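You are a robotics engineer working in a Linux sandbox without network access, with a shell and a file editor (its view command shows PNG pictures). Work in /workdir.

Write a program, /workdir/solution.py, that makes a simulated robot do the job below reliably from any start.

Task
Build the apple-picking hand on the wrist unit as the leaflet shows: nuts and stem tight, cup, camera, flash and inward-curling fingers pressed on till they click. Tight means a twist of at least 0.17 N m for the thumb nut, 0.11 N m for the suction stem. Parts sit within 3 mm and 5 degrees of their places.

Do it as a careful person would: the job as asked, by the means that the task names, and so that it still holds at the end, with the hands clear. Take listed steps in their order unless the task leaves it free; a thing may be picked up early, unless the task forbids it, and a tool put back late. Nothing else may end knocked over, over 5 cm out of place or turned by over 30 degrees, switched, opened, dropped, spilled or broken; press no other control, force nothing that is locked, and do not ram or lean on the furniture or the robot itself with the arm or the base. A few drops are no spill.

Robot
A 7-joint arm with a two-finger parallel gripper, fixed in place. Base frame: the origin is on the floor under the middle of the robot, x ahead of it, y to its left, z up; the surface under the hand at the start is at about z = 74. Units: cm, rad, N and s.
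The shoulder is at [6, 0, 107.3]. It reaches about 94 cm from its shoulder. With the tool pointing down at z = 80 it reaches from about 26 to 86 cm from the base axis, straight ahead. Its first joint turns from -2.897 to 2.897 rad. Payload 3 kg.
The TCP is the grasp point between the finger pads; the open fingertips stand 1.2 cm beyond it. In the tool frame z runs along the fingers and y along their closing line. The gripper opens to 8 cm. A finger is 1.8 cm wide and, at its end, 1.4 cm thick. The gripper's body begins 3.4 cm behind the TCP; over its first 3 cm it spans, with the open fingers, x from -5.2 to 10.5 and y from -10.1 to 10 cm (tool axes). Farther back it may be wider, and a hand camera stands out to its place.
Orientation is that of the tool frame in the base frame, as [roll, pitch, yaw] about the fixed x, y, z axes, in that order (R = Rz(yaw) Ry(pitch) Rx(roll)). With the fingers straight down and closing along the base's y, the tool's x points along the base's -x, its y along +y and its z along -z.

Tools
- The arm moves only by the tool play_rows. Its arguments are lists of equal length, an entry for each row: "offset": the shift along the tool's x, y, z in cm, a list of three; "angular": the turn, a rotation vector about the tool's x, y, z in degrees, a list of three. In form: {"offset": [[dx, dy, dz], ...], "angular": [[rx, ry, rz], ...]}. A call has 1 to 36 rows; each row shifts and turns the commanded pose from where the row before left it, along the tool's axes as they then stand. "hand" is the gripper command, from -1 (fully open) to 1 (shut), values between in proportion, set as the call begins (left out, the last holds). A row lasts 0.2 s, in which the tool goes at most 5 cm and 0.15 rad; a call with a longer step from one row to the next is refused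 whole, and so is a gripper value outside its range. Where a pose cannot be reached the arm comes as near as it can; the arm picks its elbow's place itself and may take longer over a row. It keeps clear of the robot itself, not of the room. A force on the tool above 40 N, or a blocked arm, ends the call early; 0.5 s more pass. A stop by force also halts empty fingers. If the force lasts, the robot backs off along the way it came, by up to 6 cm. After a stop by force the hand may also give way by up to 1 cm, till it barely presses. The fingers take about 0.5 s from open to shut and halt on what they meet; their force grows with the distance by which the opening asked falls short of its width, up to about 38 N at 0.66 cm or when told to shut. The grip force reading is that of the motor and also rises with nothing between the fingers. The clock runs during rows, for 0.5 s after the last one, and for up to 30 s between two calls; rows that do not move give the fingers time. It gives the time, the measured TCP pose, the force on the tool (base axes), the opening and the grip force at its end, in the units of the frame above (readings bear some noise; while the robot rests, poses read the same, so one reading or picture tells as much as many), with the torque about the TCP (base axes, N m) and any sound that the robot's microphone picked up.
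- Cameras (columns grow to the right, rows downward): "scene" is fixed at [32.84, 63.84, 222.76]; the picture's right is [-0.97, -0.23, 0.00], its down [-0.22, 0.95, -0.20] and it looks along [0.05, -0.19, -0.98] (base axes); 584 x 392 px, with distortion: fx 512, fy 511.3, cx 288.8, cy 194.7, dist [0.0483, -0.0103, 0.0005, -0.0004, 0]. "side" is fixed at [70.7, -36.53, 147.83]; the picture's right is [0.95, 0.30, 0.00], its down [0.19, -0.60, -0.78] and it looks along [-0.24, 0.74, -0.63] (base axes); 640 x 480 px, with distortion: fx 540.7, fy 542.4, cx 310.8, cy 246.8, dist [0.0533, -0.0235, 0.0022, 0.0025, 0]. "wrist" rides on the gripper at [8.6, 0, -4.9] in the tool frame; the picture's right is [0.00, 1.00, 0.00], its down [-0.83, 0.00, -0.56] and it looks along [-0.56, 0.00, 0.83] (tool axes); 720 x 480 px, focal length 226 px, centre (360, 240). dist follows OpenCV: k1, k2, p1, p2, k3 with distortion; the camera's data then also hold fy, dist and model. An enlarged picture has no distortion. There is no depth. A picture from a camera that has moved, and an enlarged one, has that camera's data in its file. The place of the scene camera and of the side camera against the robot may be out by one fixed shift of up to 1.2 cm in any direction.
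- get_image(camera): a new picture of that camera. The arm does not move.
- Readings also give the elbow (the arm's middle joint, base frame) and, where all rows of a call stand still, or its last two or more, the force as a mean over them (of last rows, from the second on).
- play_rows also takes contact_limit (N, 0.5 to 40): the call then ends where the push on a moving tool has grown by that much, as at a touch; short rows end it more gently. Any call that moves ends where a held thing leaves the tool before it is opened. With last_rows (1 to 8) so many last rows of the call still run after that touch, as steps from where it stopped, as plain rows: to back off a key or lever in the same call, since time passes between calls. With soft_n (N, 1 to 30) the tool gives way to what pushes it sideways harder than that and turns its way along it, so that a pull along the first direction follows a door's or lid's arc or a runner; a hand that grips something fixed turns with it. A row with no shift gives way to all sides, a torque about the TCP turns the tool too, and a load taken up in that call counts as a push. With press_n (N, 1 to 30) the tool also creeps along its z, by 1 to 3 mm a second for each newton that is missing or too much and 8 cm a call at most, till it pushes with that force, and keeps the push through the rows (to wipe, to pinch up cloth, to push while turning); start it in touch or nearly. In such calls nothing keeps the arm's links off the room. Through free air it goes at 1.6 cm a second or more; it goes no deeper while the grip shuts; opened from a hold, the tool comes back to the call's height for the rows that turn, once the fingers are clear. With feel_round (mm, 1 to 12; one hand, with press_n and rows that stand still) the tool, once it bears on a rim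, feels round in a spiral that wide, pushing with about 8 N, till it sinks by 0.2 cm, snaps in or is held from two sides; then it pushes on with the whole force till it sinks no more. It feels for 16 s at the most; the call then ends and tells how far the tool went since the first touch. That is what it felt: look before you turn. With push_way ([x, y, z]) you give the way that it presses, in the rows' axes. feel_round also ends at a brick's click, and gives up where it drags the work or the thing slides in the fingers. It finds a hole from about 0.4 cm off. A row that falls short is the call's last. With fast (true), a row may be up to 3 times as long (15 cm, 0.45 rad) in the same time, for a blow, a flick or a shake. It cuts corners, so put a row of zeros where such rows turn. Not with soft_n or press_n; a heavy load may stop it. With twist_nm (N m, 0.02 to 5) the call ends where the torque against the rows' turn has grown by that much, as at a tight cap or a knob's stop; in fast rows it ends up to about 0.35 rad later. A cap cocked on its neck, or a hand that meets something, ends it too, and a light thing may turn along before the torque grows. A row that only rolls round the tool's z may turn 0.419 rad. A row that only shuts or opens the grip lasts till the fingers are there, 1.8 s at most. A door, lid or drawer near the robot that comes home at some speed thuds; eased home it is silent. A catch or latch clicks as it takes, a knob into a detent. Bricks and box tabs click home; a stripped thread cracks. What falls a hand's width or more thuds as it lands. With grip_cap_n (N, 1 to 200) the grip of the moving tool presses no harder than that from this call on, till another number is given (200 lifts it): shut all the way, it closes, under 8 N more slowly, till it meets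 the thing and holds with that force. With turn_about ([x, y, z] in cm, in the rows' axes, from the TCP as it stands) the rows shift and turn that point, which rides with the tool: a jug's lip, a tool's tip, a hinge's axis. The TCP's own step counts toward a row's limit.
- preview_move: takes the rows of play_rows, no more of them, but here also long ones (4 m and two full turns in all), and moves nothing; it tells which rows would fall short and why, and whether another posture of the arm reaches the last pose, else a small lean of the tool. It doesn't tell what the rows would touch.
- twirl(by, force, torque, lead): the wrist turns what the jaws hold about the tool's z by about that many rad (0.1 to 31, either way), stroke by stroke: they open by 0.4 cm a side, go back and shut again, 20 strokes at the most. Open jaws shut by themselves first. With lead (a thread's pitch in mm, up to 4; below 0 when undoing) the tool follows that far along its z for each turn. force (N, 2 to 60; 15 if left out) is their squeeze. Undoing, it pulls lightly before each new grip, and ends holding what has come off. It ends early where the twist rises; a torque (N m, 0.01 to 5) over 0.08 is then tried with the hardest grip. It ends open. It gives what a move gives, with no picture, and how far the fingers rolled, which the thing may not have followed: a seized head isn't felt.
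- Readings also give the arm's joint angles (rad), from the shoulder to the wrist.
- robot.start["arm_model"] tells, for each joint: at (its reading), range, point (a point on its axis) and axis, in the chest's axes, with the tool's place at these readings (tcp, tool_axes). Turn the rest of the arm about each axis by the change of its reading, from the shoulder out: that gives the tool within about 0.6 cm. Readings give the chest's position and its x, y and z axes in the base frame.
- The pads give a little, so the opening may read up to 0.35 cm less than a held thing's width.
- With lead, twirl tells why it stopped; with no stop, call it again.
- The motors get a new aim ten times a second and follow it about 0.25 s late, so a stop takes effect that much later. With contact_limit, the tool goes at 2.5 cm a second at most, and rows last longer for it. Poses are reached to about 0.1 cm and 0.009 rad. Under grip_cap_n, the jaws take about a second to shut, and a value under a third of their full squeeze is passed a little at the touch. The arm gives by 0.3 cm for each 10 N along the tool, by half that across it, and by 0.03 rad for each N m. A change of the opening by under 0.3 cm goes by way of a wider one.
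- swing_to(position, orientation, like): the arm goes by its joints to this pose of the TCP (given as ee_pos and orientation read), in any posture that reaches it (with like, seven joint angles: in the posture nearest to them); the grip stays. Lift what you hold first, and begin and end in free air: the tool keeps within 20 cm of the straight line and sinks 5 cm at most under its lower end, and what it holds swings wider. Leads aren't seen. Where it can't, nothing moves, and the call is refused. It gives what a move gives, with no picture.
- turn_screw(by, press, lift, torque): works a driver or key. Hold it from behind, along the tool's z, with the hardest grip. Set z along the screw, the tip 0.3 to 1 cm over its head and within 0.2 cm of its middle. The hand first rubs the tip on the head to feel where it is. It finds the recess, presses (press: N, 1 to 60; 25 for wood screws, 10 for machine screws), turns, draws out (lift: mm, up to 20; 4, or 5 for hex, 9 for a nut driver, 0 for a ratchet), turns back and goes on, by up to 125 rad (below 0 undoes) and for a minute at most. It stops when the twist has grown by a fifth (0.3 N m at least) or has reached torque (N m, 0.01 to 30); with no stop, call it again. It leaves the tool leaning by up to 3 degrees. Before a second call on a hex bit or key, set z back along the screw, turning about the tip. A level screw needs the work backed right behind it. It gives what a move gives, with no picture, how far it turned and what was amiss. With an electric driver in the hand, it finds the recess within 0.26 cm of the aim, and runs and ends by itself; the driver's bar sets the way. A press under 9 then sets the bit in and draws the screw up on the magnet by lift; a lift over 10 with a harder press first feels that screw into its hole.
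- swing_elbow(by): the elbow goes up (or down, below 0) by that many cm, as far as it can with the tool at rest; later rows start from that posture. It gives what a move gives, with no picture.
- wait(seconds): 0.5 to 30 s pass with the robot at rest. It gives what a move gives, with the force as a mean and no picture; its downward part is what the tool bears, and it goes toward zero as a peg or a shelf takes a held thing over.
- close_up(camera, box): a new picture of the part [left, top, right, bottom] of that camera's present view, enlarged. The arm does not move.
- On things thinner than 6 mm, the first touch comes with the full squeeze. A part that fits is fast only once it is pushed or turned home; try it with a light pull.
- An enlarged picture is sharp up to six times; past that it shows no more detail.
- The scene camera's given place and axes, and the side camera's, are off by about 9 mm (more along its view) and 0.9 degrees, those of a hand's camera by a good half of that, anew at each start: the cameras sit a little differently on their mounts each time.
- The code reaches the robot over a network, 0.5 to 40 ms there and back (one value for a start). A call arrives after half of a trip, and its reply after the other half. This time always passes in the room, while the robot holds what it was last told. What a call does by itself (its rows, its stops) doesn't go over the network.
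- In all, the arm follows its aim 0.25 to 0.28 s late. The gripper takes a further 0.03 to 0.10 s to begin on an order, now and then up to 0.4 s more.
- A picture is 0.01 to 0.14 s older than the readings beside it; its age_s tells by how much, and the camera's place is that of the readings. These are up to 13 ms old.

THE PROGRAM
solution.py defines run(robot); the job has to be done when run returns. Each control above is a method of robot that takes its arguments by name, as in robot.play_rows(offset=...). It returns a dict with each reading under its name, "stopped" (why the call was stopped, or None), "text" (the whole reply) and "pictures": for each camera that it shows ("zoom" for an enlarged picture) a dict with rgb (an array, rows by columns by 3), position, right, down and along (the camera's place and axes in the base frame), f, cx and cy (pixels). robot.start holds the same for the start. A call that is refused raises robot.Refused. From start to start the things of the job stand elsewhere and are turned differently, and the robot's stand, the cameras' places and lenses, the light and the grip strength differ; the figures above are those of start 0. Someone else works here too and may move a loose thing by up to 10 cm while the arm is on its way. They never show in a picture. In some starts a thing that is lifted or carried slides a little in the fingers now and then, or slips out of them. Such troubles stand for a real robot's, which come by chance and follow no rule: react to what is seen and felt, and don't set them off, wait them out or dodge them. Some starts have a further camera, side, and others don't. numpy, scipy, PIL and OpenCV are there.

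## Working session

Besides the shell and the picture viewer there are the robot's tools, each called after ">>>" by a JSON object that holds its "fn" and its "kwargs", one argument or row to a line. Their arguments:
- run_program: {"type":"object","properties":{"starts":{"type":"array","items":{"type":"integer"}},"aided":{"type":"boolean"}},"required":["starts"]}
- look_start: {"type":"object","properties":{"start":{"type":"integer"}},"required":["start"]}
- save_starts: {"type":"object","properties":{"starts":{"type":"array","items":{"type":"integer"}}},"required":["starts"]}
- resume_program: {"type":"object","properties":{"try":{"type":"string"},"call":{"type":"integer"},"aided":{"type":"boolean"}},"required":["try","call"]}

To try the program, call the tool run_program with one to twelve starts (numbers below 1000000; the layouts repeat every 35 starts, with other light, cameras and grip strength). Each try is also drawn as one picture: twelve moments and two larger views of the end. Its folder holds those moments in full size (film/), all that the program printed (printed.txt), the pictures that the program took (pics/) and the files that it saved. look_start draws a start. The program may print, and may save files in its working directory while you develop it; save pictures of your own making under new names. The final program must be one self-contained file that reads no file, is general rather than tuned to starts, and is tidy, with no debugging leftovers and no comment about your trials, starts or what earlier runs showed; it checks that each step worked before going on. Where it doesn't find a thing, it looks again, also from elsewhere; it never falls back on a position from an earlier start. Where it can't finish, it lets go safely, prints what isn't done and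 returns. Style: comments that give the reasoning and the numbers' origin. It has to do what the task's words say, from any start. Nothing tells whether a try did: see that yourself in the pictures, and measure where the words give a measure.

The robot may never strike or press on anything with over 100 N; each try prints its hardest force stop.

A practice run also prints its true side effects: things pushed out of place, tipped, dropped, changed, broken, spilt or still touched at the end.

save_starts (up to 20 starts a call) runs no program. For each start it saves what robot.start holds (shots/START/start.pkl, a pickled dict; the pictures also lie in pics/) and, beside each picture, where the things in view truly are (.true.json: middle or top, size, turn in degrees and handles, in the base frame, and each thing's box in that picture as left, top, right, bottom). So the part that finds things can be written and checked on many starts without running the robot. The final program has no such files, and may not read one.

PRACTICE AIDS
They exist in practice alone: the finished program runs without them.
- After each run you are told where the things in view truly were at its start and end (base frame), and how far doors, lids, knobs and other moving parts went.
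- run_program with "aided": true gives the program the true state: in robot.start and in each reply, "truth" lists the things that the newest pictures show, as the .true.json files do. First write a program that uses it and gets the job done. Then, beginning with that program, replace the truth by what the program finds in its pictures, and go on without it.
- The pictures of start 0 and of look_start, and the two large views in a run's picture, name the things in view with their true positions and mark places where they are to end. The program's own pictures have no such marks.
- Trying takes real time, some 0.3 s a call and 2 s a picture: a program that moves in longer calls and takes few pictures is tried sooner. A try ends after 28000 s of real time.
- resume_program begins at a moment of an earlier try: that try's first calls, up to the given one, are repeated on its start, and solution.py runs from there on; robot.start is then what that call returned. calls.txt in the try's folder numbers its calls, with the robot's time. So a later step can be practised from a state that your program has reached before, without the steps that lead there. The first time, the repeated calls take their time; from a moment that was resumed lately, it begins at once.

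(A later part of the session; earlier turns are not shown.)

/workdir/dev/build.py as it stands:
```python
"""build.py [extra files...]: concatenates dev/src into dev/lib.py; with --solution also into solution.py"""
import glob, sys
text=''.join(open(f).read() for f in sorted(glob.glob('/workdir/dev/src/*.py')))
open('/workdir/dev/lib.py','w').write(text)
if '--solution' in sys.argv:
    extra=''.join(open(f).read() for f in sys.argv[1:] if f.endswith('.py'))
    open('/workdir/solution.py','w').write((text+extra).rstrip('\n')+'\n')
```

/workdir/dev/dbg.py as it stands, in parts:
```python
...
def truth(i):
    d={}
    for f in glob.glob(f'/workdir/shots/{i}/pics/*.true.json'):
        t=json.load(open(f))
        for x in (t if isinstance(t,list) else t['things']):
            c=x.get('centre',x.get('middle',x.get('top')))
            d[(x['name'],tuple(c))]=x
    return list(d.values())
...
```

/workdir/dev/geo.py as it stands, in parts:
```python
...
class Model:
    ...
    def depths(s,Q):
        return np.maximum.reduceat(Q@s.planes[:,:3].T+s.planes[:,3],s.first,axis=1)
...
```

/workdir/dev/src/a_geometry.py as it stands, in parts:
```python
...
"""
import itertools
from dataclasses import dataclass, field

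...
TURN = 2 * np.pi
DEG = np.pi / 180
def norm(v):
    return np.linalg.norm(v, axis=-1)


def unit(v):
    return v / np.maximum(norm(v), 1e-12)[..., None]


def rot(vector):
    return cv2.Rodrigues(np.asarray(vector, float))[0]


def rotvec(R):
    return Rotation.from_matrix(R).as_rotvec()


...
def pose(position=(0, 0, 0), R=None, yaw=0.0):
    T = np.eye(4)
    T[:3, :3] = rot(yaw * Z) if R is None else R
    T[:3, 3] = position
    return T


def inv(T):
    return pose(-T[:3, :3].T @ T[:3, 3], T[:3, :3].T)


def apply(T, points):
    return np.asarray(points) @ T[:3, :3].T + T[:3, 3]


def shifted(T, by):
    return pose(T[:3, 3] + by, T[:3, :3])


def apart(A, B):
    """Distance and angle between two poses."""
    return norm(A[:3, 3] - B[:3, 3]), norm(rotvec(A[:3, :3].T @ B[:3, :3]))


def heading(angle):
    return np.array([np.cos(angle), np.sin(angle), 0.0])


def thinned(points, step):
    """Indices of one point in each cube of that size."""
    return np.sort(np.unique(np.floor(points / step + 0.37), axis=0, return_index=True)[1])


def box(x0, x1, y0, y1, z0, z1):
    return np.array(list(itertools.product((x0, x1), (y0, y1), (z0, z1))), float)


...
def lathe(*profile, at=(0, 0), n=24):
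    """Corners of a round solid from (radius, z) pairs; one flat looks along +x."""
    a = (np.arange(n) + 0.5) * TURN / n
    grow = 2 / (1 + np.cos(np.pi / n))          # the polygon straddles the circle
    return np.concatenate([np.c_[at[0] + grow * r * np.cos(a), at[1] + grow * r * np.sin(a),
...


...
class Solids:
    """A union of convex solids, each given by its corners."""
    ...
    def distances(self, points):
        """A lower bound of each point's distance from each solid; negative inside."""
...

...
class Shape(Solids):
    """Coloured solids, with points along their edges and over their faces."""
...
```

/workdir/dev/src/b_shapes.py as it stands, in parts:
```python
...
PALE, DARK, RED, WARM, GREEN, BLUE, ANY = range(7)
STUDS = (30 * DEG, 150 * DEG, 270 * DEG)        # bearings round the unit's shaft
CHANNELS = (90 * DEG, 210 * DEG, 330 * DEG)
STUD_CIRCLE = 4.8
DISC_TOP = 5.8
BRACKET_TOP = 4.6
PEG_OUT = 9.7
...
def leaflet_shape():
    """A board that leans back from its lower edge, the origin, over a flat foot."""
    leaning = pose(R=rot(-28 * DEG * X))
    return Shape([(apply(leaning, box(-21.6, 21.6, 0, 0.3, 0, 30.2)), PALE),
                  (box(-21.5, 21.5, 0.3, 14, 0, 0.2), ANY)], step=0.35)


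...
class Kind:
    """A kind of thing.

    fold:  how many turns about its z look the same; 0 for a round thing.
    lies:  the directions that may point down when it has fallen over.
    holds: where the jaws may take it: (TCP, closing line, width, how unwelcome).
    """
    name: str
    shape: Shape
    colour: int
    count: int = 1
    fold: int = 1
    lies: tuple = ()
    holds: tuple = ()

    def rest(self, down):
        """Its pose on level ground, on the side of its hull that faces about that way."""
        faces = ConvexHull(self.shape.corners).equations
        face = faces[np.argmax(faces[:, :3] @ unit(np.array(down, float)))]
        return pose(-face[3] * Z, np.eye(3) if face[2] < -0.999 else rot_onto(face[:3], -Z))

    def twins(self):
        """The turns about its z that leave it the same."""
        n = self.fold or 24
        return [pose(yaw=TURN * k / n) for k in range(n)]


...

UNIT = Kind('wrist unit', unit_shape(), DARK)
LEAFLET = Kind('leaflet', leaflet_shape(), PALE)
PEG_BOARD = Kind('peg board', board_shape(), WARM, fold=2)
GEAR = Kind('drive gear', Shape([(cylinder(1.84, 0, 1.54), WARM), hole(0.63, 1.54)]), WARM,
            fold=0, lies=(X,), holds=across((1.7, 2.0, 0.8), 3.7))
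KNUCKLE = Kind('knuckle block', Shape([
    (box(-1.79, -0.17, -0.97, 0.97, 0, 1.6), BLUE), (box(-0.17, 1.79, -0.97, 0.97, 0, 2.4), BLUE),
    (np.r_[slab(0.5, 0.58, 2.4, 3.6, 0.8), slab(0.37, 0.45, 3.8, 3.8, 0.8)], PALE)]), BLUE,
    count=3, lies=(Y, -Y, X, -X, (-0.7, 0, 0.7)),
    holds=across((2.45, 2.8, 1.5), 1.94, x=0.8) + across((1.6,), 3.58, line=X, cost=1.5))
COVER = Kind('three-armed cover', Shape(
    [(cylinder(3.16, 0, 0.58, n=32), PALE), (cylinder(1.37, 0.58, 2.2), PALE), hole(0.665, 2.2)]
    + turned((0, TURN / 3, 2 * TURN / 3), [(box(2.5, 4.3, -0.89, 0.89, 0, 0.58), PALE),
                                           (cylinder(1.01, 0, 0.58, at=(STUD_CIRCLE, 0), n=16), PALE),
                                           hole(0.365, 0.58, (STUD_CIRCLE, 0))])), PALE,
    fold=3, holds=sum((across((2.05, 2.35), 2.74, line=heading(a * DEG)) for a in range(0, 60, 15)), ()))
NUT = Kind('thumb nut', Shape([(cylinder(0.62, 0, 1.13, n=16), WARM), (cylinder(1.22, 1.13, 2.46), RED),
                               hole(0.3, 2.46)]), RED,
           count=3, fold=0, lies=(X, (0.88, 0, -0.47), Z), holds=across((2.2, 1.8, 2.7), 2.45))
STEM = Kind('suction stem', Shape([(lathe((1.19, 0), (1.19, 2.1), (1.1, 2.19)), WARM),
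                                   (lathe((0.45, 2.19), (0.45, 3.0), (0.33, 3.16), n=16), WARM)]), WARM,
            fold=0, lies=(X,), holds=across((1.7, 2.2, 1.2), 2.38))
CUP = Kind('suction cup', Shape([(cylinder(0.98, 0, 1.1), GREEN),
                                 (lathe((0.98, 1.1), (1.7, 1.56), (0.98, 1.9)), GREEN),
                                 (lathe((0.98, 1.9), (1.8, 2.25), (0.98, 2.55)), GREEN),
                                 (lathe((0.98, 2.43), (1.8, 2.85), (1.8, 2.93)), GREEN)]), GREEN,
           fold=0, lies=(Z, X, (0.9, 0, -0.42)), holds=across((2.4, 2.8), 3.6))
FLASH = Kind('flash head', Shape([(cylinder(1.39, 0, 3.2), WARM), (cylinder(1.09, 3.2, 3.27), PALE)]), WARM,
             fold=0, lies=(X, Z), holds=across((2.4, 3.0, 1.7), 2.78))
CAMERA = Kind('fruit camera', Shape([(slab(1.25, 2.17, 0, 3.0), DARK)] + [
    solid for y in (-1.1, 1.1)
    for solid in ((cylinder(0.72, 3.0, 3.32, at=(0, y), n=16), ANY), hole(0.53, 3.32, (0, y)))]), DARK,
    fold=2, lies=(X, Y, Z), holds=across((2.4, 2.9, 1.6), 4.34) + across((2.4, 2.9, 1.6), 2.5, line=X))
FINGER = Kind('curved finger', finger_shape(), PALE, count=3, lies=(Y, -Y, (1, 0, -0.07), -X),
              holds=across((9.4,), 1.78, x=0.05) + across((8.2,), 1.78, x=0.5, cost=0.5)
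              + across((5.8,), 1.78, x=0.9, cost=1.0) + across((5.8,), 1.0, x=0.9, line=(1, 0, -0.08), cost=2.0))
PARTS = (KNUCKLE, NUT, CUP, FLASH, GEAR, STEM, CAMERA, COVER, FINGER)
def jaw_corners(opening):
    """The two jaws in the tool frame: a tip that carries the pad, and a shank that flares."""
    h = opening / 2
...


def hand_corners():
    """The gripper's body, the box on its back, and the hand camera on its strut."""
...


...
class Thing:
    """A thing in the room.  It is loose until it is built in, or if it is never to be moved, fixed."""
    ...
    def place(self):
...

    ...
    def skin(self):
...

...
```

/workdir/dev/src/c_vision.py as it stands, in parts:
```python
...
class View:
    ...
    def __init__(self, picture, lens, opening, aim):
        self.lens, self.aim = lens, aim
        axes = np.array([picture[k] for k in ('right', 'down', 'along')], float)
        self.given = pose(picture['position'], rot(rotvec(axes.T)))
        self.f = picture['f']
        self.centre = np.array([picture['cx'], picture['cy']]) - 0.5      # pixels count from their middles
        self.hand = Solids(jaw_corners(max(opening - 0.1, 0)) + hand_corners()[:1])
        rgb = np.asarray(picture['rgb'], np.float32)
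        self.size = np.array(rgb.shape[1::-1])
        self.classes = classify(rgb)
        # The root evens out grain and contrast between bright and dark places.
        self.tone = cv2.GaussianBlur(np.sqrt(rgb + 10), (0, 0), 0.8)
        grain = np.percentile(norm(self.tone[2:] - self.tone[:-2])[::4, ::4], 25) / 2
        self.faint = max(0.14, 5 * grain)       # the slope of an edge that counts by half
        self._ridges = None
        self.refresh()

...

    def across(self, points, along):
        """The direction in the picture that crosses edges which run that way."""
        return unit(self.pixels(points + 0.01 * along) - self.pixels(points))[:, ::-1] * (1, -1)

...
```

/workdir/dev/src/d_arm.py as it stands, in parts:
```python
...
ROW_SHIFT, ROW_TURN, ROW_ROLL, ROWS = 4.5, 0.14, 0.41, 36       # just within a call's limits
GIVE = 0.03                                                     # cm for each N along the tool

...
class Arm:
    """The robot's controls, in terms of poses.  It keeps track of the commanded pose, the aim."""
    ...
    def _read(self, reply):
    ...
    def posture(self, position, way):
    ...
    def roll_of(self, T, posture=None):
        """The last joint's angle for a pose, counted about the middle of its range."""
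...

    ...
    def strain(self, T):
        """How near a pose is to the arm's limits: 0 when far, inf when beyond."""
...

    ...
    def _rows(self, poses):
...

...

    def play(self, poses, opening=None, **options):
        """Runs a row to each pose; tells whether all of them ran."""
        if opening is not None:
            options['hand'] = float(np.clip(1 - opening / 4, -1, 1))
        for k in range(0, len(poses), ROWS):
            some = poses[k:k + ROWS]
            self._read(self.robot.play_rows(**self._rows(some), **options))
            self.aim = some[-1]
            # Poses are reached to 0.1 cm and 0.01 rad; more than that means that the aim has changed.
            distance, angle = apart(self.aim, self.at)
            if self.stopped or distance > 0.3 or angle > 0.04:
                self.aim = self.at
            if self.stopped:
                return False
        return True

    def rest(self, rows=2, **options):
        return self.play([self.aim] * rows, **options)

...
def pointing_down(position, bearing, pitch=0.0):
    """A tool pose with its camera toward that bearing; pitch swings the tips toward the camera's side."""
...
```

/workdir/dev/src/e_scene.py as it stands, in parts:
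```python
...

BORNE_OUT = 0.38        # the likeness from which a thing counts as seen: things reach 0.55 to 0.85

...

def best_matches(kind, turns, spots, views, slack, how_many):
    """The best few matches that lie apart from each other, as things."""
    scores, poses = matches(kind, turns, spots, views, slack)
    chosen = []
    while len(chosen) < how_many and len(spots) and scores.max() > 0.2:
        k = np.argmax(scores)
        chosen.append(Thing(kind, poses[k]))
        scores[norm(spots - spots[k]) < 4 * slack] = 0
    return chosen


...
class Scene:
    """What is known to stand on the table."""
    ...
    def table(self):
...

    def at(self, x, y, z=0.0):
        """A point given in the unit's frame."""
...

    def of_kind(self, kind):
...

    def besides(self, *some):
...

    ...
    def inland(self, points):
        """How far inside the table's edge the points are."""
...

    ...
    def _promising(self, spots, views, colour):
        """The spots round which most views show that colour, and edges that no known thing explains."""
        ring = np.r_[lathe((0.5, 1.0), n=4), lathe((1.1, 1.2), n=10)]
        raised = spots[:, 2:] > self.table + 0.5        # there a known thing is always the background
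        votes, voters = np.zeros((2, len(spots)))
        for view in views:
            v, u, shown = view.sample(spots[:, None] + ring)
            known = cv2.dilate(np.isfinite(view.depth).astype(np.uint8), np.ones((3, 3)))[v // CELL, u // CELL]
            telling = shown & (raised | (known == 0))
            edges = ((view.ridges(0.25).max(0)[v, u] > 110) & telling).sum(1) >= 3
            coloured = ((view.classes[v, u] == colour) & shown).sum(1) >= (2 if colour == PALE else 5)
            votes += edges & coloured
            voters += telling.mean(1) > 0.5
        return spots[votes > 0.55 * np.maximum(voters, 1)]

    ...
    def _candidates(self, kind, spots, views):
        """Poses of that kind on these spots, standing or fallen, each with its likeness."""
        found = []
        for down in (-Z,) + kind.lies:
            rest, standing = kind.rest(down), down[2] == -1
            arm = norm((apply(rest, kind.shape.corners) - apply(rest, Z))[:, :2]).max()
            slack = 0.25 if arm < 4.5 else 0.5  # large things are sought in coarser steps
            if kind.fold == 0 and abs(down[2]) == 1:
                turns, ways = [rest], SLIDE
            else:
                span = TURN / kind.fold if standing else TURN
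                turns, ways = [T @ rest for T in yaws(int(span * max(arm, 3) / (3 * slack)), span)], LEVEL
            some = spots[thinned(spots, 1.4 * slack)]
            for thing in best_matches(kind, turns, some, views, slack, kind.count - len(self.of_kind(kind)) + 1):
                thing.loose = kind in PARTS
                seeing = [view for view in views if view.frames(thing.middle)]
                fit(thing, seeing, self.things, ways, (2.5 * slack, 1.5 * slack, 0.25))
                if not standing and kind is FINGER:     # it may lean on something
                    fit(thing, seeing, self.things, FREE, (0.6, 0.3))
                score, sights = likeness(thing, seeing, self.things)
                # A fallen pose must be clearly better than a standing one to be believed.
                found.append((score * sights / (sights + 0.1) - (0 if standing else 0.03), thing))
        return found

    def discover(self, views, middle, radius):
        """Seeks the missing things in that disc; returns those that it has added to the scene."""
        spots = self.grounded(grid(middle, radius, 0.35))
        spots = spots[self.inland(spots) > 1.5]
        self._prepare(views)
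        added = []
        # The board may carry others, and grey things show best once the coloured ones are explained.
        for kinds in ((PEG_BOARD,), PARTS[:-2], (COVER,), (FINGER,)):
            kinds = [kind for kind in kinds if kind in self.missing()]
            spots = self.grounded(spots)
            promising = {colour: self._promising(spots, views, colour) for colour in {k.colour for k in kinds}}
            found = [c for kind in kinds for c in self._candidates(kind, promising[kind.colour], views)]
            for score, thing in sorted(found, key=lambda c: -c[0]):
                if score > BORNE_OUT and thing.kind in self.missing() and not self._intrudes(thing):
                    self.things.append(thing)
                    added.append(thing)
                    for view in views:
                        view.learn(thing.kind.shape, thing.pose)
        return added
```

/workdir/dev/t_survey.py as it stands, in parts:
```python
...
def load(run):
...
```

View /workdir/pics/m1.png

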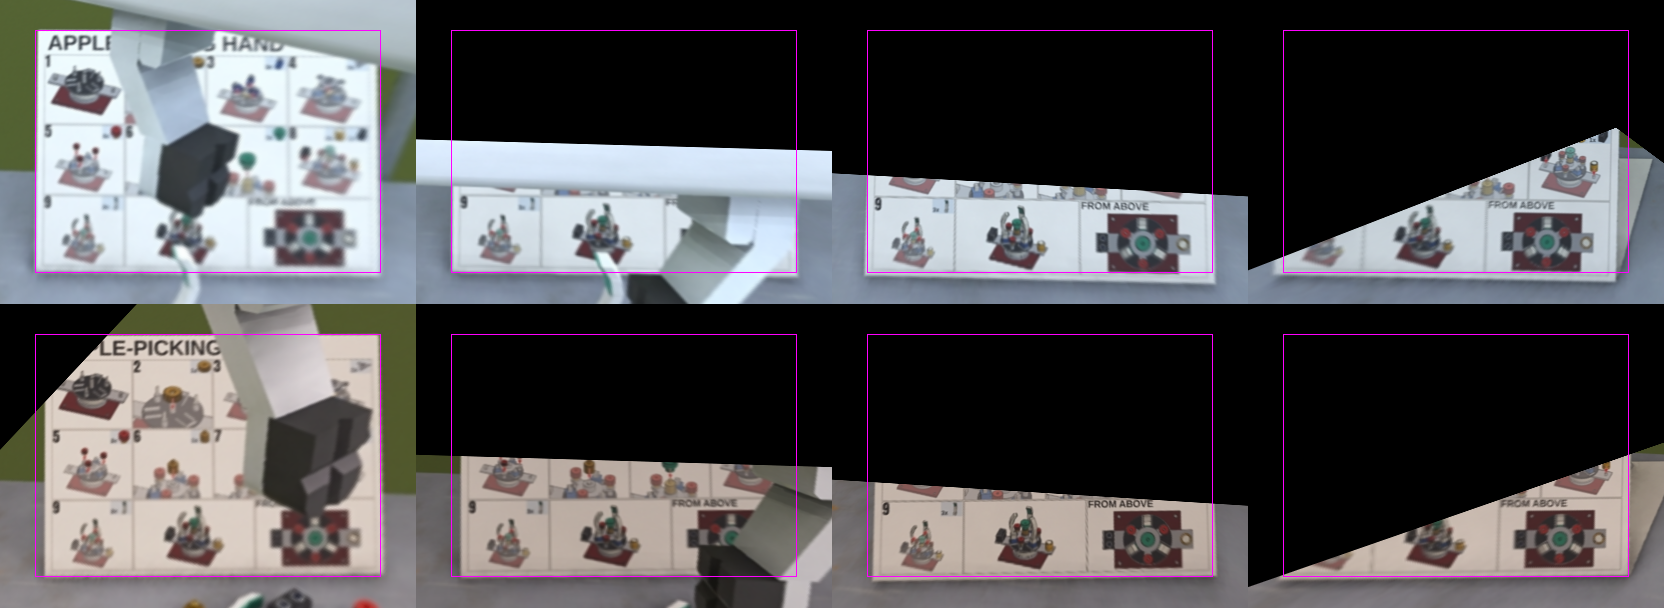

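```bash
cd /workdir; python3 - <<'EOF'
import re
p='dev/src/b_shapes.py'; s=open(p).read()
s=s.replace("rot(-28 * DEG * X)","rot(-32 * DEG * X)").replace("box(-21.6, 21.6, 0, 0.3, 0, 30.2)","box(-21.3, 21.3, 0, 0.3, 0, 31.3)").replace("box(-21.5, 21.5, 0.3, 14, 0, 0.2)","box(-21.2, 21.2, 0.3, 16.6, 0, 0.2)")
a=s.index("def across("); b=s.index("UNIT = Kind")
s=s[:a]+'''def hold(z, width, x=0.0, line=Y, cost=0.0):
    return np.array([x, 0, z]), unit(np.array(line, float)), width, cost


'''+s[b:]
s=s.replace("holds: where the jaws may take it: (TCP, closing line, width, how unwelcome).","holds: where the jaws may take it: (middle of the zone, closing line, width, how unwelcome).")
s=s.replace("holds=across((1.7, 2.0, 0.8), 3.7)","holds=(hold(0.8, 3.68),)")
s=s.replace("holds=across((2.45, 2.8, 1.5), 1.94, x=0.8) + across((1.6,), 3.58, line=X, cost=1.5))","holds=(hold(1.5, 1.94, x=0.8), hold(1.0, 3.58, line=X, cost=2.0)))")
s=s.replace("holds=sum((across((2.05, 2.35), 2.74, line=heading(a * DEG)) for a in range(0, 60, 15)), ()))","holds=tuple(hold(1.45, 2.74, line=heading(a * DEG)) for a in range(0, 60, 15)))")
s=s.replace("holds=across((2.2, 1.8, 2.7), 2.45)","holds=(hold(1.8, 2.44),)")
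s=s.replace("holds=across((1.7, 2.2, 1.2), 2.38)","holds=(hold(1.2, 2.38),)")
s=s.replace("holds=across((2.4, 2.8), 3.6)","holds=(hold(2.4, 3.6),)")
s=s.replace("holds=across((2.4, 3.0, 1.7), 2.78)","holds=(hold(2.0, 2.78),)")
s=s.replace("holds=across((2.4, 2.9, 1.6), 4.34) + across((2.4, 2.9, 1.6), 2.5, line=X)","holds=(hold(2.0, 4.34), hold(2.0, 2.5, line=X))")
a=s.index("holds=across((9.4,)"); b=s.index("\n\nPARTS")
s=s[:a]+'''holds=(hold(9.4, 1.78, x=0.2), hold(8.1, 1.78, x=0.6, cost=0.5), hold(5.8, 1.78, x=0.9, cost=1.0),
                     hold(5.8, 0.99, x=0.9, line=(1, 0, -0.08), cost=2.0)))'''+s[b:]
s=s.replace('''        return [pose(yaw=TURN * k / n) for k in range(n)]
''','''        return yaws(n)
''').replace("""        n = self.fold or 24
        return yaws(n)""","""        return yaws(self.fold or 24)""")
open(p,'w').write(s)

p='dev/src/a_geometry.py'; s=open(p).read()
s=s.replace('''def thinned(''','''def bearing_of(vector):
    return np.arctan2(vector[1], vector[0])


def yaws(n, span=TURN):
    return np.array([pose(yaw=span * k / n) for k in range(n)])


def grid(middle, radius, step):
    """Points at the height of middle, in a disc round it."""
    xy = np.mgrid[-radius:radius:step, -radius:radius:step].reshape(2, -1).T
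    return middle + np.c_[xy, np.zeros(len(xy))][norm(xy) < radius]


def thinned(''')
s=s.replace("import itertools\n","import functools\nimport itertools\n")
open(p,'w').write(s)

p='dev/src/c_vision.py'; s=open(p).read()
s=s.replace("max(0.14, 5 * grain) ","max(0.17, 5 * grain) ")
open(p,'w').write(s)

p='dev/src/e_scene.py'; s=open(p).read()
a=s.index("BORNE_OUT ="); b=s.index("def best_matches")
s=s[:a]+'''# A thing in plain view has a likeness of 0.6 to 0.85; a wrong model on it stays under 0.55.
SURE, LIKELY, GONE = 0.58, 0.47, 0.36


'''+s[b:]
s=s.replace("[v, u] > 110)","[v, u] > 150)")
s=s.replace('''        found = []
        for down in (-Z,) + kind.lies:
''','''        found, wanted = [], kind.count - len(self.of_kind(kind))
        for down in (-Z,) + kind.lies:
            if sum(score > SURE + 0.05 for score, _ in found) >= wanted:
                break
''')
s=s.replace("slack, kind.count - len(self.of_kind(kind)) + 1):","slack, wanted + 2):")
s=s.replace("def discover(self, views, middle, radius):","def discover(self, views, middle, radius, least=SURE):").replace("score > BORNE_OUT","score > least")
s=s.replace('''    while len(chosen) < how_many and len(spots) and scores.max() > 0.2:''','''    while len(chosen) < how_many and len(spots) and scores.max() > max([0.2, 0.5 * top]):''').replace("    chosen = []\n","    chosen, top = [], scores.max(initial=0)\n")
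s=s.replace("scores.max() > max([0.2, 0.5 * top])","scores.max() > max(0.2, top / 2)")
s=s.replace("scores[norm(spots - spots[k]) < 4 * slack] = 0","scores[norm(spots - spots[k]) < 6 * slack] = 0")
open(p,'w').write(s)

p='dev/src/d_arm.py'; s=open(p).read()
a=s.index("    def play(self"); b=s.index("    def rest(self")
s=s[:a]+'''    def _relaxed(self):
        """Where the tool would be if nothing pushed it."""
        R = self.at[:3, :3]
        return self.at[:3, 3] - R @ (GIVE * (self.force @ R))

    def play(self, poses, opening=None, **options):
        """Runs a row to each pose; tells whether all of them ran."""
        if opening is not None:
            options['hand'] = float(np.clip(1 - opening / 4, -1, 1))
        for k in range(0, len(poses), ROWS):
            some = poses[k:k + ROWS]
            far = apart(self.aim, some[-1])[0] > 10
            self._read(self.robot.play_rows(**self._rows(some), **options))
            # The robot doesn't tell its aim.  It stays within 0.1 cm and 0.01 rad of the readings,
            # so it is taken from them where they differ more, and drawn toward them on long ways.
            position, R = some[-1][:3, 3], some[-1][:3, :3]
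            turn = rotvec(R.T @ self.at[:3, :3])
            if self.stopped or 'press_n' in options or norm(position - self._relaxed()) > 0.25:
                position = self._relaxed()
            self.aim = pose(position, R @ rot(turn * (1 if norm(turn) > 0.035 else 0.3 * far)))
            if self.stopped:
                return False
        return True

    def roll(self, by, lead=0.0, wait=0, **options):
        """Turns the tool about its z, following a thread of that pitch, after some rows for the jaws."""
        n = int(abs(by) / ROW_ROLL) + 1
        return self.play([self.aim] * wait + [self.aim @ pose(lead * by * k / n / TURN * Z, yaw=by * k / n)
                                              for k in range(1, n + 1)], **options)

    def twirl(self, **options):
        self._read(self.robot.twirl(**options))
        self.aim = self.at

'''+s[b:]
s=s.replace("GIVE = 0.03                                                     # cm for each N along the tool","GIVE = np.array([0.015, 0.015, 0.03])                           # cm for each N, in the tool's axes")
open(p,'w').write(s)
EOF
cat > dev/src/f_plan.py <<'EOF'
# ---------------------------------------------------------------- planning

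JAW = Solids(jaw_corners(0)[:2])
BODY = Solids(hand_corners())
JAW_MARGIN, BODY_MARGIN, LEAFLET_MARGIN = 0.18, 0.5, 0.8        # the arm errs by 0.1 cm, the seeing by less
PAD = (0.9, -0.65, 1.2)                                         # half width; from, to along the tool's z
HIGH = 14.5             # a TCP this far over the table clears a standing finger anywhere


@dataclass(eq=False)
class Seat:
    """A part's place on the unit.

    guide:  the height at which it meets what leads it there.
    early:  how far over its place it is let go, or stops on its thread.
    click:  whether it is pressed on.
    torque: for a screwed part, the twist that it is tightened with; grip is the TCP's height on it.
    """
    kind: Kind
    pose: np.ndarray
    guide: float
    early: float = 0.0
    click: bool = False
    torque: float = 0.0
    grip: float = 0.0


def seats():
    """The leaflet's steps 2 to 9, in the unit's frame."""
    def out(radius, bearing, z):
        return pose(radius * heading(bearing) + z * Z, yaw=bearing)

    # The gear slides its last 4 mm by itself, since the jaws can't follow between the channels.
    # The screwed parts are gripped so high that the turning jaws pass over their neighbours,
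    # and tightened with a third more than the least twist (0.17 and 0.11 N m).
    return ([Seat(GEAR, out(0, 0, DISC_TOP), 10.8, early=0.4)]
            + [Seat(KNUCKLE, out(3.8, a, DISC_TOP), 7.35) for a in CHANNELS]
            + [Seat(COVER, out(0, STUDS[0], 7.45), 10.8)]
            + [Seat(NUT, out(STUD_CIRCLE, a, 8.03), 9.45, early=0.6, torque=0.23, grip=2.85) for a in STUDS]
            + [Seat(STEM, out(0, 0, 9.65), 10.8, early=0.6, torque=0.15, grip=2.3),
               Seat(CUP, out(0, 0, 11.84), 12.8, click=True),
               Seat(FLASH, out(PEG_OUT, 0, BRACKET_TOP), 5.8, click=True),
               Seat(CAMERA, out(-PEG_OUT, 0, BRACKET_TOP), 5.8, click=True)]
            + [Seat(FINGER, out(4.6, a, 8.2), 9.6, click=True) for a in CHANNELS])


@dataclass(eq=False)
class Grasp:
    pose: np.ndarray        # of the tool, in the part's frame
    width: float
    cost: float


@functools.cache
def grasps(kind):
    """All grasps at a kind's holds: from every side round the closing line, at several depths."""
    surface, found = np.r_[kind.shape.edge, kind.shape.face], []
    for middle, line, width, cost in kind.holds:
        for y, pitch, back in itertools.product((line, -line)[:2 if kind.fold else 1],
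                                                np.arange(0, 360, 10) * DEG, np.arange(0, 1.6, 0.3)):
            z = rot(pitch * y) @ unit(y[2] * y - Z)
            T = pose(middle - back * z, np.c_[np.cross(y, z), y, z])
            p = apply(inv(T), surface)
            p = p[(np.abs(p[:, 0]) < PAD[0]) & (p[:, 2] > PAD[1]) & (p[:, 2] < PAD[2])]
            touched = [p[side * p[:, 1] > width / 2 - 0.07] for side in (1, -1)]
            if min(map(len, touched)) < 3:
                continue
            # A firm grasp touches along some length, and not just with the pads' very ends.
            span = min(norm(np.ptp(t[:, ::2], axis=0)) for t in touched)
            depth = min(PAD[2] - t[:, 2].min() for t in touched)
            if span > 0.55 and depth > 0.4:
                found.append(Grasp(T, width, cost + 1.5 * max(0, 1.2 - span) + 2 * max(0, 1.1 - depth)))
    return found


@functools.cache
def hand_skin(opening):
    return Shape([(corners, ANY) for corners in jaw_corners(opening) + hand_corners()], step=0.5).skin


def link_balls(T, posture):
    """Balls (middles, radii) that cover the wrist and the forearm."""
    ends = [apply(T, -15 * Z), posture.hub, apply(T, -26 * Z), (posture.hub + posture.wrist) / 2]
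    forearm = [posture.wrist + (posture.elbow - posture.wrist) * t for t in (0, 0.15, 0.3, 0.45, 0.6)]
    return np.array(ends + forearm), np.array([5.5, 6, 6, 6.5] + [7.5] * 5)


class Obstacles:
    """The skins of some things near a place, and the table."""

    def __init__(self, things, near, table):
        points = np.concatenate([np.c_[thing.skin, np.full(len(thing.skin), LEAFLET_MARGIN * (thing.kind is LEAFLET))]
                                 for thing in things] + [np.zeros((0, 4))])
        distance = norm((points[:, :3] - near)[:, :2])
        self.points, self.margins = points[distance < 22, :3], points[distance < 22, 3]
        self.coarse = points[thinned(points[:, :3], 1.5), :3]
        self.table = table

    def hand_gap(self, T, opening):
        """The room that is left round the hand, beyond its margins."""
        jaws = JAW.corners + (0, opening / 2, 0)
        gap = min(apply(T, np.r_[jaws, jaws * (1, -1, 1)])[:, 2].min() - self.table - JAW_MARGIN,
                  apply(T, BODY.corners)[:, 2].min() - self.table - BODY_MARGIN)
        p = apply(inv(T), self.points)
        i = (np.abs(p - (2.7, 0, -5.5)) < (10, 12.4, 8.7)).all(1)
        if gap > 0 and i.any():
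            p, margins = p[i], self.margins[i]
            folded = np.c_[p[:, 0], np.abs(p[:, 1]) - opening / 2, p[:, 2]]
            gap = min(gap, (JAW.distances(folded).min(1) - margins).min() - JAW_MARGIN,
                      (BODY.distances(p).min(1) - margins).min() - BODY_MARGIN)
        return gap

    def links_clear(self, T, posture):
        middles, radii = link_balls(T, posture)
        return ((middles[:, 2] - radii > self.table + 0.5).all()
                and (norm(self.coarse[:, None] - middles) > radii + 0.8).all())

    def part_gap(self, shape, T):
        p = apply(inv(T), self.points)
        i = norm(p - shape.middle) < shape.radius + 1.5
        return (shape.distances(p[i]).min(1) - self.margins[i]).min() if i.any() else 1.5


def spaced(offsets):
    """Offsets along a way out: through the given ones, then straight up clear of everything."""
    corners = [np.zeros(3), *offsets, offsets[-1] + 13 * Z]
    return [a + (b - a) * t for a, b in zip(corners, corners[1:])
            for t in np.linspace(0, 1, int(norm(b - a) / 1.3) + 2)[1:]]


@dataclass
class End:
    """The hand at one end of a transfer.  The ways out are offsets, for the open and the laden hand."""
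    pose: np.ndarray
    part: np.ndarray
    opening: float
    way_open: list
    way_laden: list
    cost: float


@dataclass
class Transfer:
    thing: Thing
    grasp: Grasp
    pick: End
    put: End
    seat: Seat = None       # None where the part is only set down elsewhere


class Planner:
    """Chooses grasps and ways that keep the hand, the wrist and the part off everything else."""

    def __init__(self, scene, arm):
        self.scene, self.arm = scene, arm
        self.shunned = []   # tool poses that have gone wrong

    def _end(self, part, T, grasp, shape, around, hindering, picking):
        """The hand at T, if there is room for it.  Around holds the part itself, hindering doesn't."""
        if not around.links_clear(T, self.arm.posture(T[:3, 3], T[:3, 2])):
            return None
        back = -T[:3, 2]
        ways = [[4 * Z]] if back[2] > 0.99 else [[4 * back], [4 * Z], [4 * unit(back * (1, 1, 0))]]
        best = None
        for spare, way in itertools.product((1.6, 0.8) if picking else (0.8,), ways):
            opening = min(grasp.width + spare, 8.0)
            gap = around.hand_gap(T, opening)
            for offset in spaced(way) if gap > 0 else ():
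                gap = min(gap, around.hand_gap(shifted(T, offset), opening))
            cost = 3 * max(0, 0.5 - gap) + 0.5 * (picking and spare < 1)
            if gap > 0 and (best is None or cost < best.cost - 0.1):
                best = End(T, part, opening, way, [], cost)
        if best is None:
            return None
        # Straight up, or first out sideways from under a bracket.
        slides = [[0.3 * Z, 0.3 * Z + 4 * heading(a)] for a in np.arange(12) * TURN / 12] if picking else []
        least = min(0.15, hindering.part_gap(shape, part) - 0.05)
        for way in [[4 * Z]] + sorted(slides, key=lambda way: -way[1] @ unit(part[:3, 3] - self.scene.unit.place)):
            if all(hindering.part_gap(shape, shifted(part, offset)) > least
                   and hindering.hand_gap(shifted(T, offset), grasp.width) > 0 for offset in spaced(way)):
                best.way_laden, best.cost = way, best.cost + (len(way) > 1)
                return best
        return None

    def _best_end(self, parts, grasp, shape, others, picking, lean, bound):
        """The cheapest end among poses of the part that serve alike.  Others are (around, hindering)."""
        tools = parts @ grasp.pose
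        tilts = np.arccos(np.clip(-tools[:, 2, 2], -1, 1))
        options = []
        for k in np.flatnonzero(tilts < lean + 1e-3):
            T = tools[k]
            if apply(T, BODY.corners)[:, 2].min() > self.scene.table + BODY_MARGIN:
                shunned = sum(d < 1.5 and a < 0.3 for d, a in (apart(T, bad) for bad in self.shunned))
                turn = abs(self.arm.roll_of(T) - self.arm.roll_range.mean())
                options.append((tilts[k] * 2.5 + self.arm.strain(T) + 0.1 * turn + 3 * shunned, k))
        best = None
        for cost, k in sorted(options):
            if cost >= bound:
                break
            end = self._end(parts[k], tools[k], grasp, shape, *others(parts[k]), picking)
            if end and cost + end.cost < bound:
                best, end.cost = end, cost + end.cost
                bound = end.cost
        return best

    def transfer(self, thing, goals, seat=None, lean=70 * DEG, ignoring=(), held=None):
        """The cheapest way to bring a thing to one of those poses, or None.  Held is a grasp in use."""
        scene, shape = self.scene, thing.kind.shape
        others = scene.besides(thing, *ignoring)
        starts = thing.pose @ thing.kind.twins()
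        at_start = Obstacles(others + [thing], thing.place, scene.table), Obstacles(others, thing.place, scene.table)
        # On the unit the part is meant to touch what is built; only loose things hinder it there.
        hindering = Obstacles([t for t in others if t.loose or not seat], goals[0][:3, 3], scene.table)

        @functools.cache
        def around_goal(flat):
            part = Thing(thing.kind, np.reshape(flat, (4, 4)))
            return Obstacles(others + [part], part.place, scene.table)

        def at_goal(part):
            return around_goal(tuple((goals[0] if seat else part).ravel())), hindering

        def least_lean(parts, grasp):
            return np.arccos(np.clip(-(parts[:, 2, :3] @ grasp.pose[:3, 2]).min(), -1, 1))

        ranked = [(g.cost + 2.5 * (least_lean(starts, g) + least_lean(goals, g)), k, g)
                  for k, g in enumerate([held] if held else grasps(thing.kind))
                  if held or (least_lean(starts, g) < 71 * DEG and least_lean(goals, g) < lean + 1e-3)]
        best, bound = None, 30.0
        for least, _, grasp in sorted(ranked):
            if least > bound - 0.3:
                break
            pick = End(None, None, 0, [], [], 0) if held else self._best_end(
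                starts, grasp, shape, lambda _: at_start, True, 70 * DEG, bound - grasp.cost)
            put = pick and self._best_end(goals, grasp, shape, at_goal, False, lean, bound - grasp.cost - pick.cost)
            if put:
                best, bound = Transfer(thing, grasp, pick, put, seat), grasp.cost + pick.cost + put.cost
        return best

    def free_spots(self, thing):
        """A few spots of bare table in easy reach, far from other things and near to this one."""
        scene = self.scene
        spots = grid(scene.unit.place, 55, 2.0)
        out = norm((spots - self.arm.shoulder)[:, :2])
        spots = spots[(scene.inland(spots) > 6) & (out > 40) & (out < 70)]
        points = np.concatenate([other.skin[::8, :2] for other in scene.besides(thing)])
        room = np.array([norm(points - spot[:2]).min() for spot in spots])
        worth = np.where(room > 4, np.minimum(room, 14) - 0.08 * norm(spots - thing.place), -np.inf)
        chosen = []
        while len(chosen) < 3 and worth.max(initial=-np.inf) > -np.inf:
            chosen.append(spots[np.argmax(worth)])
            worth[norm(spots - chosen[-1]) < 10] = -np.inf
        return chosen

    def parking(self, thing, downs=(-Z,), **terms):
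        """A transfer that sets a thing down on a free spot, with one of those sides down."""
        for spot, down in itertools.product(self.free_spots(thing), downs):
            rest = thing.kind.rest(down)
            rest = shifted(rest, -apply(rest, thing.kind.shape.middle) * (1, 1, 0))
            plan = self.transfer(thing, pose(spot) @ yaws(24) @ rest, **terms)
            if plan:
                return plan
        return None

    def _in_the_way(self, plan, things):
        """Those of the things that the hand or the part would meet in that transfer."""
        shape, met = plan.thing.kind.shape, []
        for thing, (end, picking) in itertools.product(things, ((plan.pick, True), (plan.put, False))):
            alone = Obstacles([thing], end.pose[:3, 3], -np.inf)
            if (not alone.links_clear(end.pose, self.arm.posture(end.pose[:3, 3], end.pose[:3, 2]))
                    or min(alone.hand_gap(shifted(end.pose, o), end.opening) for o in [0] + spaced(end.way_open)) <= 0
                    or min(min(alone.part_gap(shape, shifted(end.part, o)) - 0.15,
                               alone.hand_gap(shifted(end.pose, o), plan.grasp.width))
                           for o in spaced(end.way_laden)) <= 0):
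                met.append(thing)
        return met

    def _or_clearing(self, attempt, waiting):
        """The attempt's transfer; or, if loose parts stand in its way, one that takes one of them away."""
        plan = attempt(())
        loose = [thing for thing in self.scene.besides(*waiting) if thing.loose]
        if plan is None and len(waiting) < 3:
            for some in ([thing for thing in loose if thing.kind is FINGER], loose):
                bold = attempt(some)
                for thing in self._in_the_way(bold, some) if bold else ():
                    plan = plan or self._clearing(thing, waiting)
                if plan:
                    break
        return plan

    def _clearing(self, thing, waiting):
        downs = (-Z,) if thing.upright else (-Z, -thing.pose[2, :3])
        return self._or_clearing(lambda ignoring: self.parking(thing, downs, ignoring=ignoring), waiting + [thing])

    def next_transfer(self, thing, seat, target):
        """The next move toward seating that thing: the seating itself, or a move that prepares it."""
        if seat.torque:                         # the hand must be free to turn all round the thread
            tools = [pointing_down(apply(target, seat.grip * Z), a) for a in np.arange(24) * TURN / 24]
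            for other in self.scene.besides(thing):
                alone = Obstacles([other], target[:3, 3], -np.inf)
                if other.loose and min(alone.hand_gap(T, 4.0) for T in tools) < 0:
                    return self._clearing(other, [thing])
        goals = shifted(target, seat.early * Z) @ thing.kind.twins()
        attempts = (lambda ignoring: self.transfer(thing, goals, seat, 30 * DEG, ignoring),
                    lambda ignoring: self.parking(thing, ignoring=ignoring),
                    lambda ignoring: self.transfer(thing, goals, seat, 70 * DEG, ignoring),
                    # A part on its head comes upright by way of its side.
                    lambda ignoring: self.parking(thing, [d for d in thing.kind.lies if d[2] == 0], ignoring=ignoring))
        for attempt in attempts:
            plan = self._or_clearing(attempt, [thing])
            if plan:
                return plan
        return None

    def safe_heights(self, path, opening, held=None, in_hand=None):
        """For each pose of a path, a height of the TCP at which all passes 2 cm clear of everything."""
        scene, cell, half = self.scene, 0.5, 200
        origin = scene.unit.place[:2] - half * cell

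        def cells(points):
            return tuple(np.clip((points[:, :2] - origin) / cell, 0, 2 * half - 1).astype(int).T)

        # The floor of this map lies over any small part, in case one has been moved unseen.
        tops = np.full((2 * half, 2 * half), scene.table + 3.0, np.float32)
        for thing in scene.besides(held):
            np.maximum.at(tops, cells(thing.skin), thing.skin[:, 2])
        tops = cv2.dilate(tops, cv2.getStructuringElement(cv2.MORPH_ELLIPSE, (11, 11))) + 1.5
        carried = np.r_[hand_skin(round(opening * 2) / 2), apply(in_hand, held.kind.shape.skin) if held else [Z]]
        underside = np.r_[lathe((0.9, -0.45), (0.5, -0.9), n=12), [-Z]]
        heights = []
        for T in path:
            middles, radii = link_balls(T, self.arm.posture(T[:3, 3], T[:3, 2]))
            points = np.r_[apply(T, carried), (middles[:, None] + radii[:, None, None] * underside).reshape(-1, 3)]
            heights.append(T[2, 3] + (tops[cells(points)] - points[:, 2]).max())
        return np.array(heights)


EOF
cat > dev/t_plan.py <<'EOF'
from dbg import *
U=pickle.load(open('dev/units.pkl','rb'))
KIND={k.name:k for k in PARTS+(PEG_BOARD,UNIT,LEAFLET)}
class R: pass
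def scene_of(st):
    r=R(); r.start=pickle.load(open(f'/workdir/shots/{st}/start.pkl','rb')); arm=Arm(r)
    if os.path.exists(f'dev/scene{st}.pkl') and st!=0:
        sc=pickle.load(open(f'dev/scene{st}.pkl','rb')); S=Scene(Thing(UNIT,sc[0][1])); S.outline=sc[-1]
        S.things+=[Thing(KIND[n],T,KIND[n] in PARTS) for n,T in sc[1:-1]]; return S,arm
    S=Scene(Thing(UNIT,U[st] if st else pose((44.57,44.58,74),yaw=-45*DEG))); S.things.append(Thing(LEAFLET,S.unit.pose@pose((5,22.5,0))))
    S.outline=ConvexHull(apply(S.unit.pose,box(-55,55,-26,34,0,1))[:,:2]).equations
    for t in truth(st):
        k=KIND.get(t['name'])
        if k is None: continue
        T=pose(yaw=(t['yaw']+(150 if k is COVER else 0))*DEG)
        if t['tilt']>20: T=T@k.rest(X if st==11 else -X)
        c=np.array(t['centre'])-apply(T,k.shape.middle if k is not COVER else np.zeros(3)); c[2]=t['foot_top_z'][0]
        S.things.append(Thing(k,shifted(T,c),k in PARTS))
    return S,arm
if __name__=='__main__':
  for st in map(int,sys.argv[1:]):
    S,arm=scene_of(st); P=Planner(S,arm); t0=time.time(); out=[]
    for seat in seats():
        target=S.unit.pose@seat.pose
        for n in range(5):
            t1=time.time()
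            thing=min((t for t in S.of_kind(seat.kind) if t.loose),key=lambda t:norm(t.place-S.unit.place))
            plan=P.next_transfer(thing,seat,target)
            if plan is None: out.append(f'FAIL {seat.kind.name} {thing.place} r={norm(thing.place[:2]-[6,0]):.0f} u={apply(inv(S.unit.pose),thing.place)}'); thing.loose=False; thing.pose=target; break
            tl=[np.degrees(np.arccos(min(1,-e.pose[2,2]))) for e in (plan.pick,plan.put)]; c=plan.grasp.cost+plan.pick.cost+plan.put.cost
            if c>3 or not plan.seat or time.time()-t1>8 or st==0: out.append('%s%s g%.1f c%.1f+%.1f+%.1f t%.0f/%.0f%s %.0fs'%('' if plan.seat else 'PARK ',plan.thing.kind.name.split()[-1],plan.grasp.pose[2,3],plan.grasp.cost,plan.pick.cost,plan.put.cost,*tl,' slide'*(len(plan.pick.way_laden)>1),time.time()-t1))
            plan.thing.pose=target if plan.seat else plan.put.part
            if plan.seat: plan.thing.loose=False; break
        else: out.append('LOOP '+seat.kind.name); thing.loose=False; thing.pose=target
    print(st,'%.0fs'%(time.time()-t0),' | '.join(out),flush=True)
EOF
python3 dev/build.py; export OMP_NUM_THREADS=1 OPENBLAS_NUM_THREADS=1; rm dev/scene0.pkl; (timeout 500 python3 dev/t_plan.py 0 1 2 3 4 > /tmp/o1 2>&1 &  timeout 500 python3 dev/t_plan.py 5 6 7 8 9 > /tmp/o2 2>&1; wait); cat /tmp/o1 /tmp/o2
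```

```text
0 167s gear g2.0 c0.7+0.9+1.6 t10/10 20s | block g2.4 c0.0+0.0+1.4 t0/0 2s | block g2.7 c0.1+1.1+1.5 t10/10 4s | block g2.7 c0.1+0.8+1.4 t10/10 4s | cover g2.3 c0.1+0.3+0.8 t0/0 9s | nut g2.4 c0.0+0.5+0.9 t0/0 9s | nut g2.4 c0.0+1.6+1.3 t10/10 27s | nut g2.4 c0.0+1.4+1.9 t20/20 12s | stem g2.2 c0.3+5.2+2.1 t30/30 slide 14s | cup g2.4 c0.1+0.0+0.8 t0/0 2s | head g3.0 c0.0+2.6+2.2 t30/30 slide 37s | camera g2.9 c0.0+0.6+1.5 t10/10 12s | finger g10.9 c0.0+0.3+0.9 t0/0 6s | finger g9.4 c0.0+0.1+1.0 t0/0 3s | finger g9.4 c0.0+1.1+1.3 t10/10 5s
1 104s gear g2.0 c0.9+0.2+1.3 t0/0 15s | block g2.7 c0.1+2.2+1.4 t10/10 7s | nut g2.4 c0.0+0.6+1.3 t10/10 17s | nut g2.4 c0.0+1.4+0.8 t0/0 10s | nut g2.4 c0.0+0.6+1.0 t0/0 9s | cup g3.0 c0.0+0.8+1.3 t10/10 16s
5 125s gear g2.0 c0.7+1.2+1.6 t10/10 16s | cover g2.3 c0.1+1.4+0.9 t0/0 slide 21s | nut g2.4 c0.0+0.8+1.3 t10/10 22s | nut g2.4 c0.0+0.7+1.3 t10/10 13s | nut g2.4 c0.0+0.5+1.4 t10/10 11s | stem g2.1 c0.0+0.4+0.8 t0/0 8s | camera g3.2 c0.0+0.4+1.6 t10/10 9s | finger g10.9 c0.0+0.9+0.9 t0/0 12s
6 243s gear g2.0 c0.7+0.6+1.6 t10/10 15s | PARK block g1.9 c2.1+2.0+1.3 t10/10 slide 26s | cover g2.3 c0.1+0.3+0.8 t0/0 12s | nut g2.4 c0.0+0.9+1.7 t20/20 22s | nut g2.4 c0.0+0.9+1.7 t20/20 22s | cup g3.0 c0.1+0.5+0.8 t0/0 8s | head g3.2 c0.0+2.0+1.2 t0/0 18s | camera g2.8 c0.0+1.0+1.7 t20/20 8s | PARK finger g5.6 c2.1+1.4+1.9 t9/10 13s | PARK finger g5.6 c2.1+1.2+1.6 t10/10 12s | PARK finger g5.6 c2.1+0.9+1.6 t10/10 20s | PARK finger g5.6 c2.1+0.9+1.6 t10/10 22s | PARK finger g5.6 c2.1+0.9+1.6 t10/10 22s | LOOP curved finger
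```

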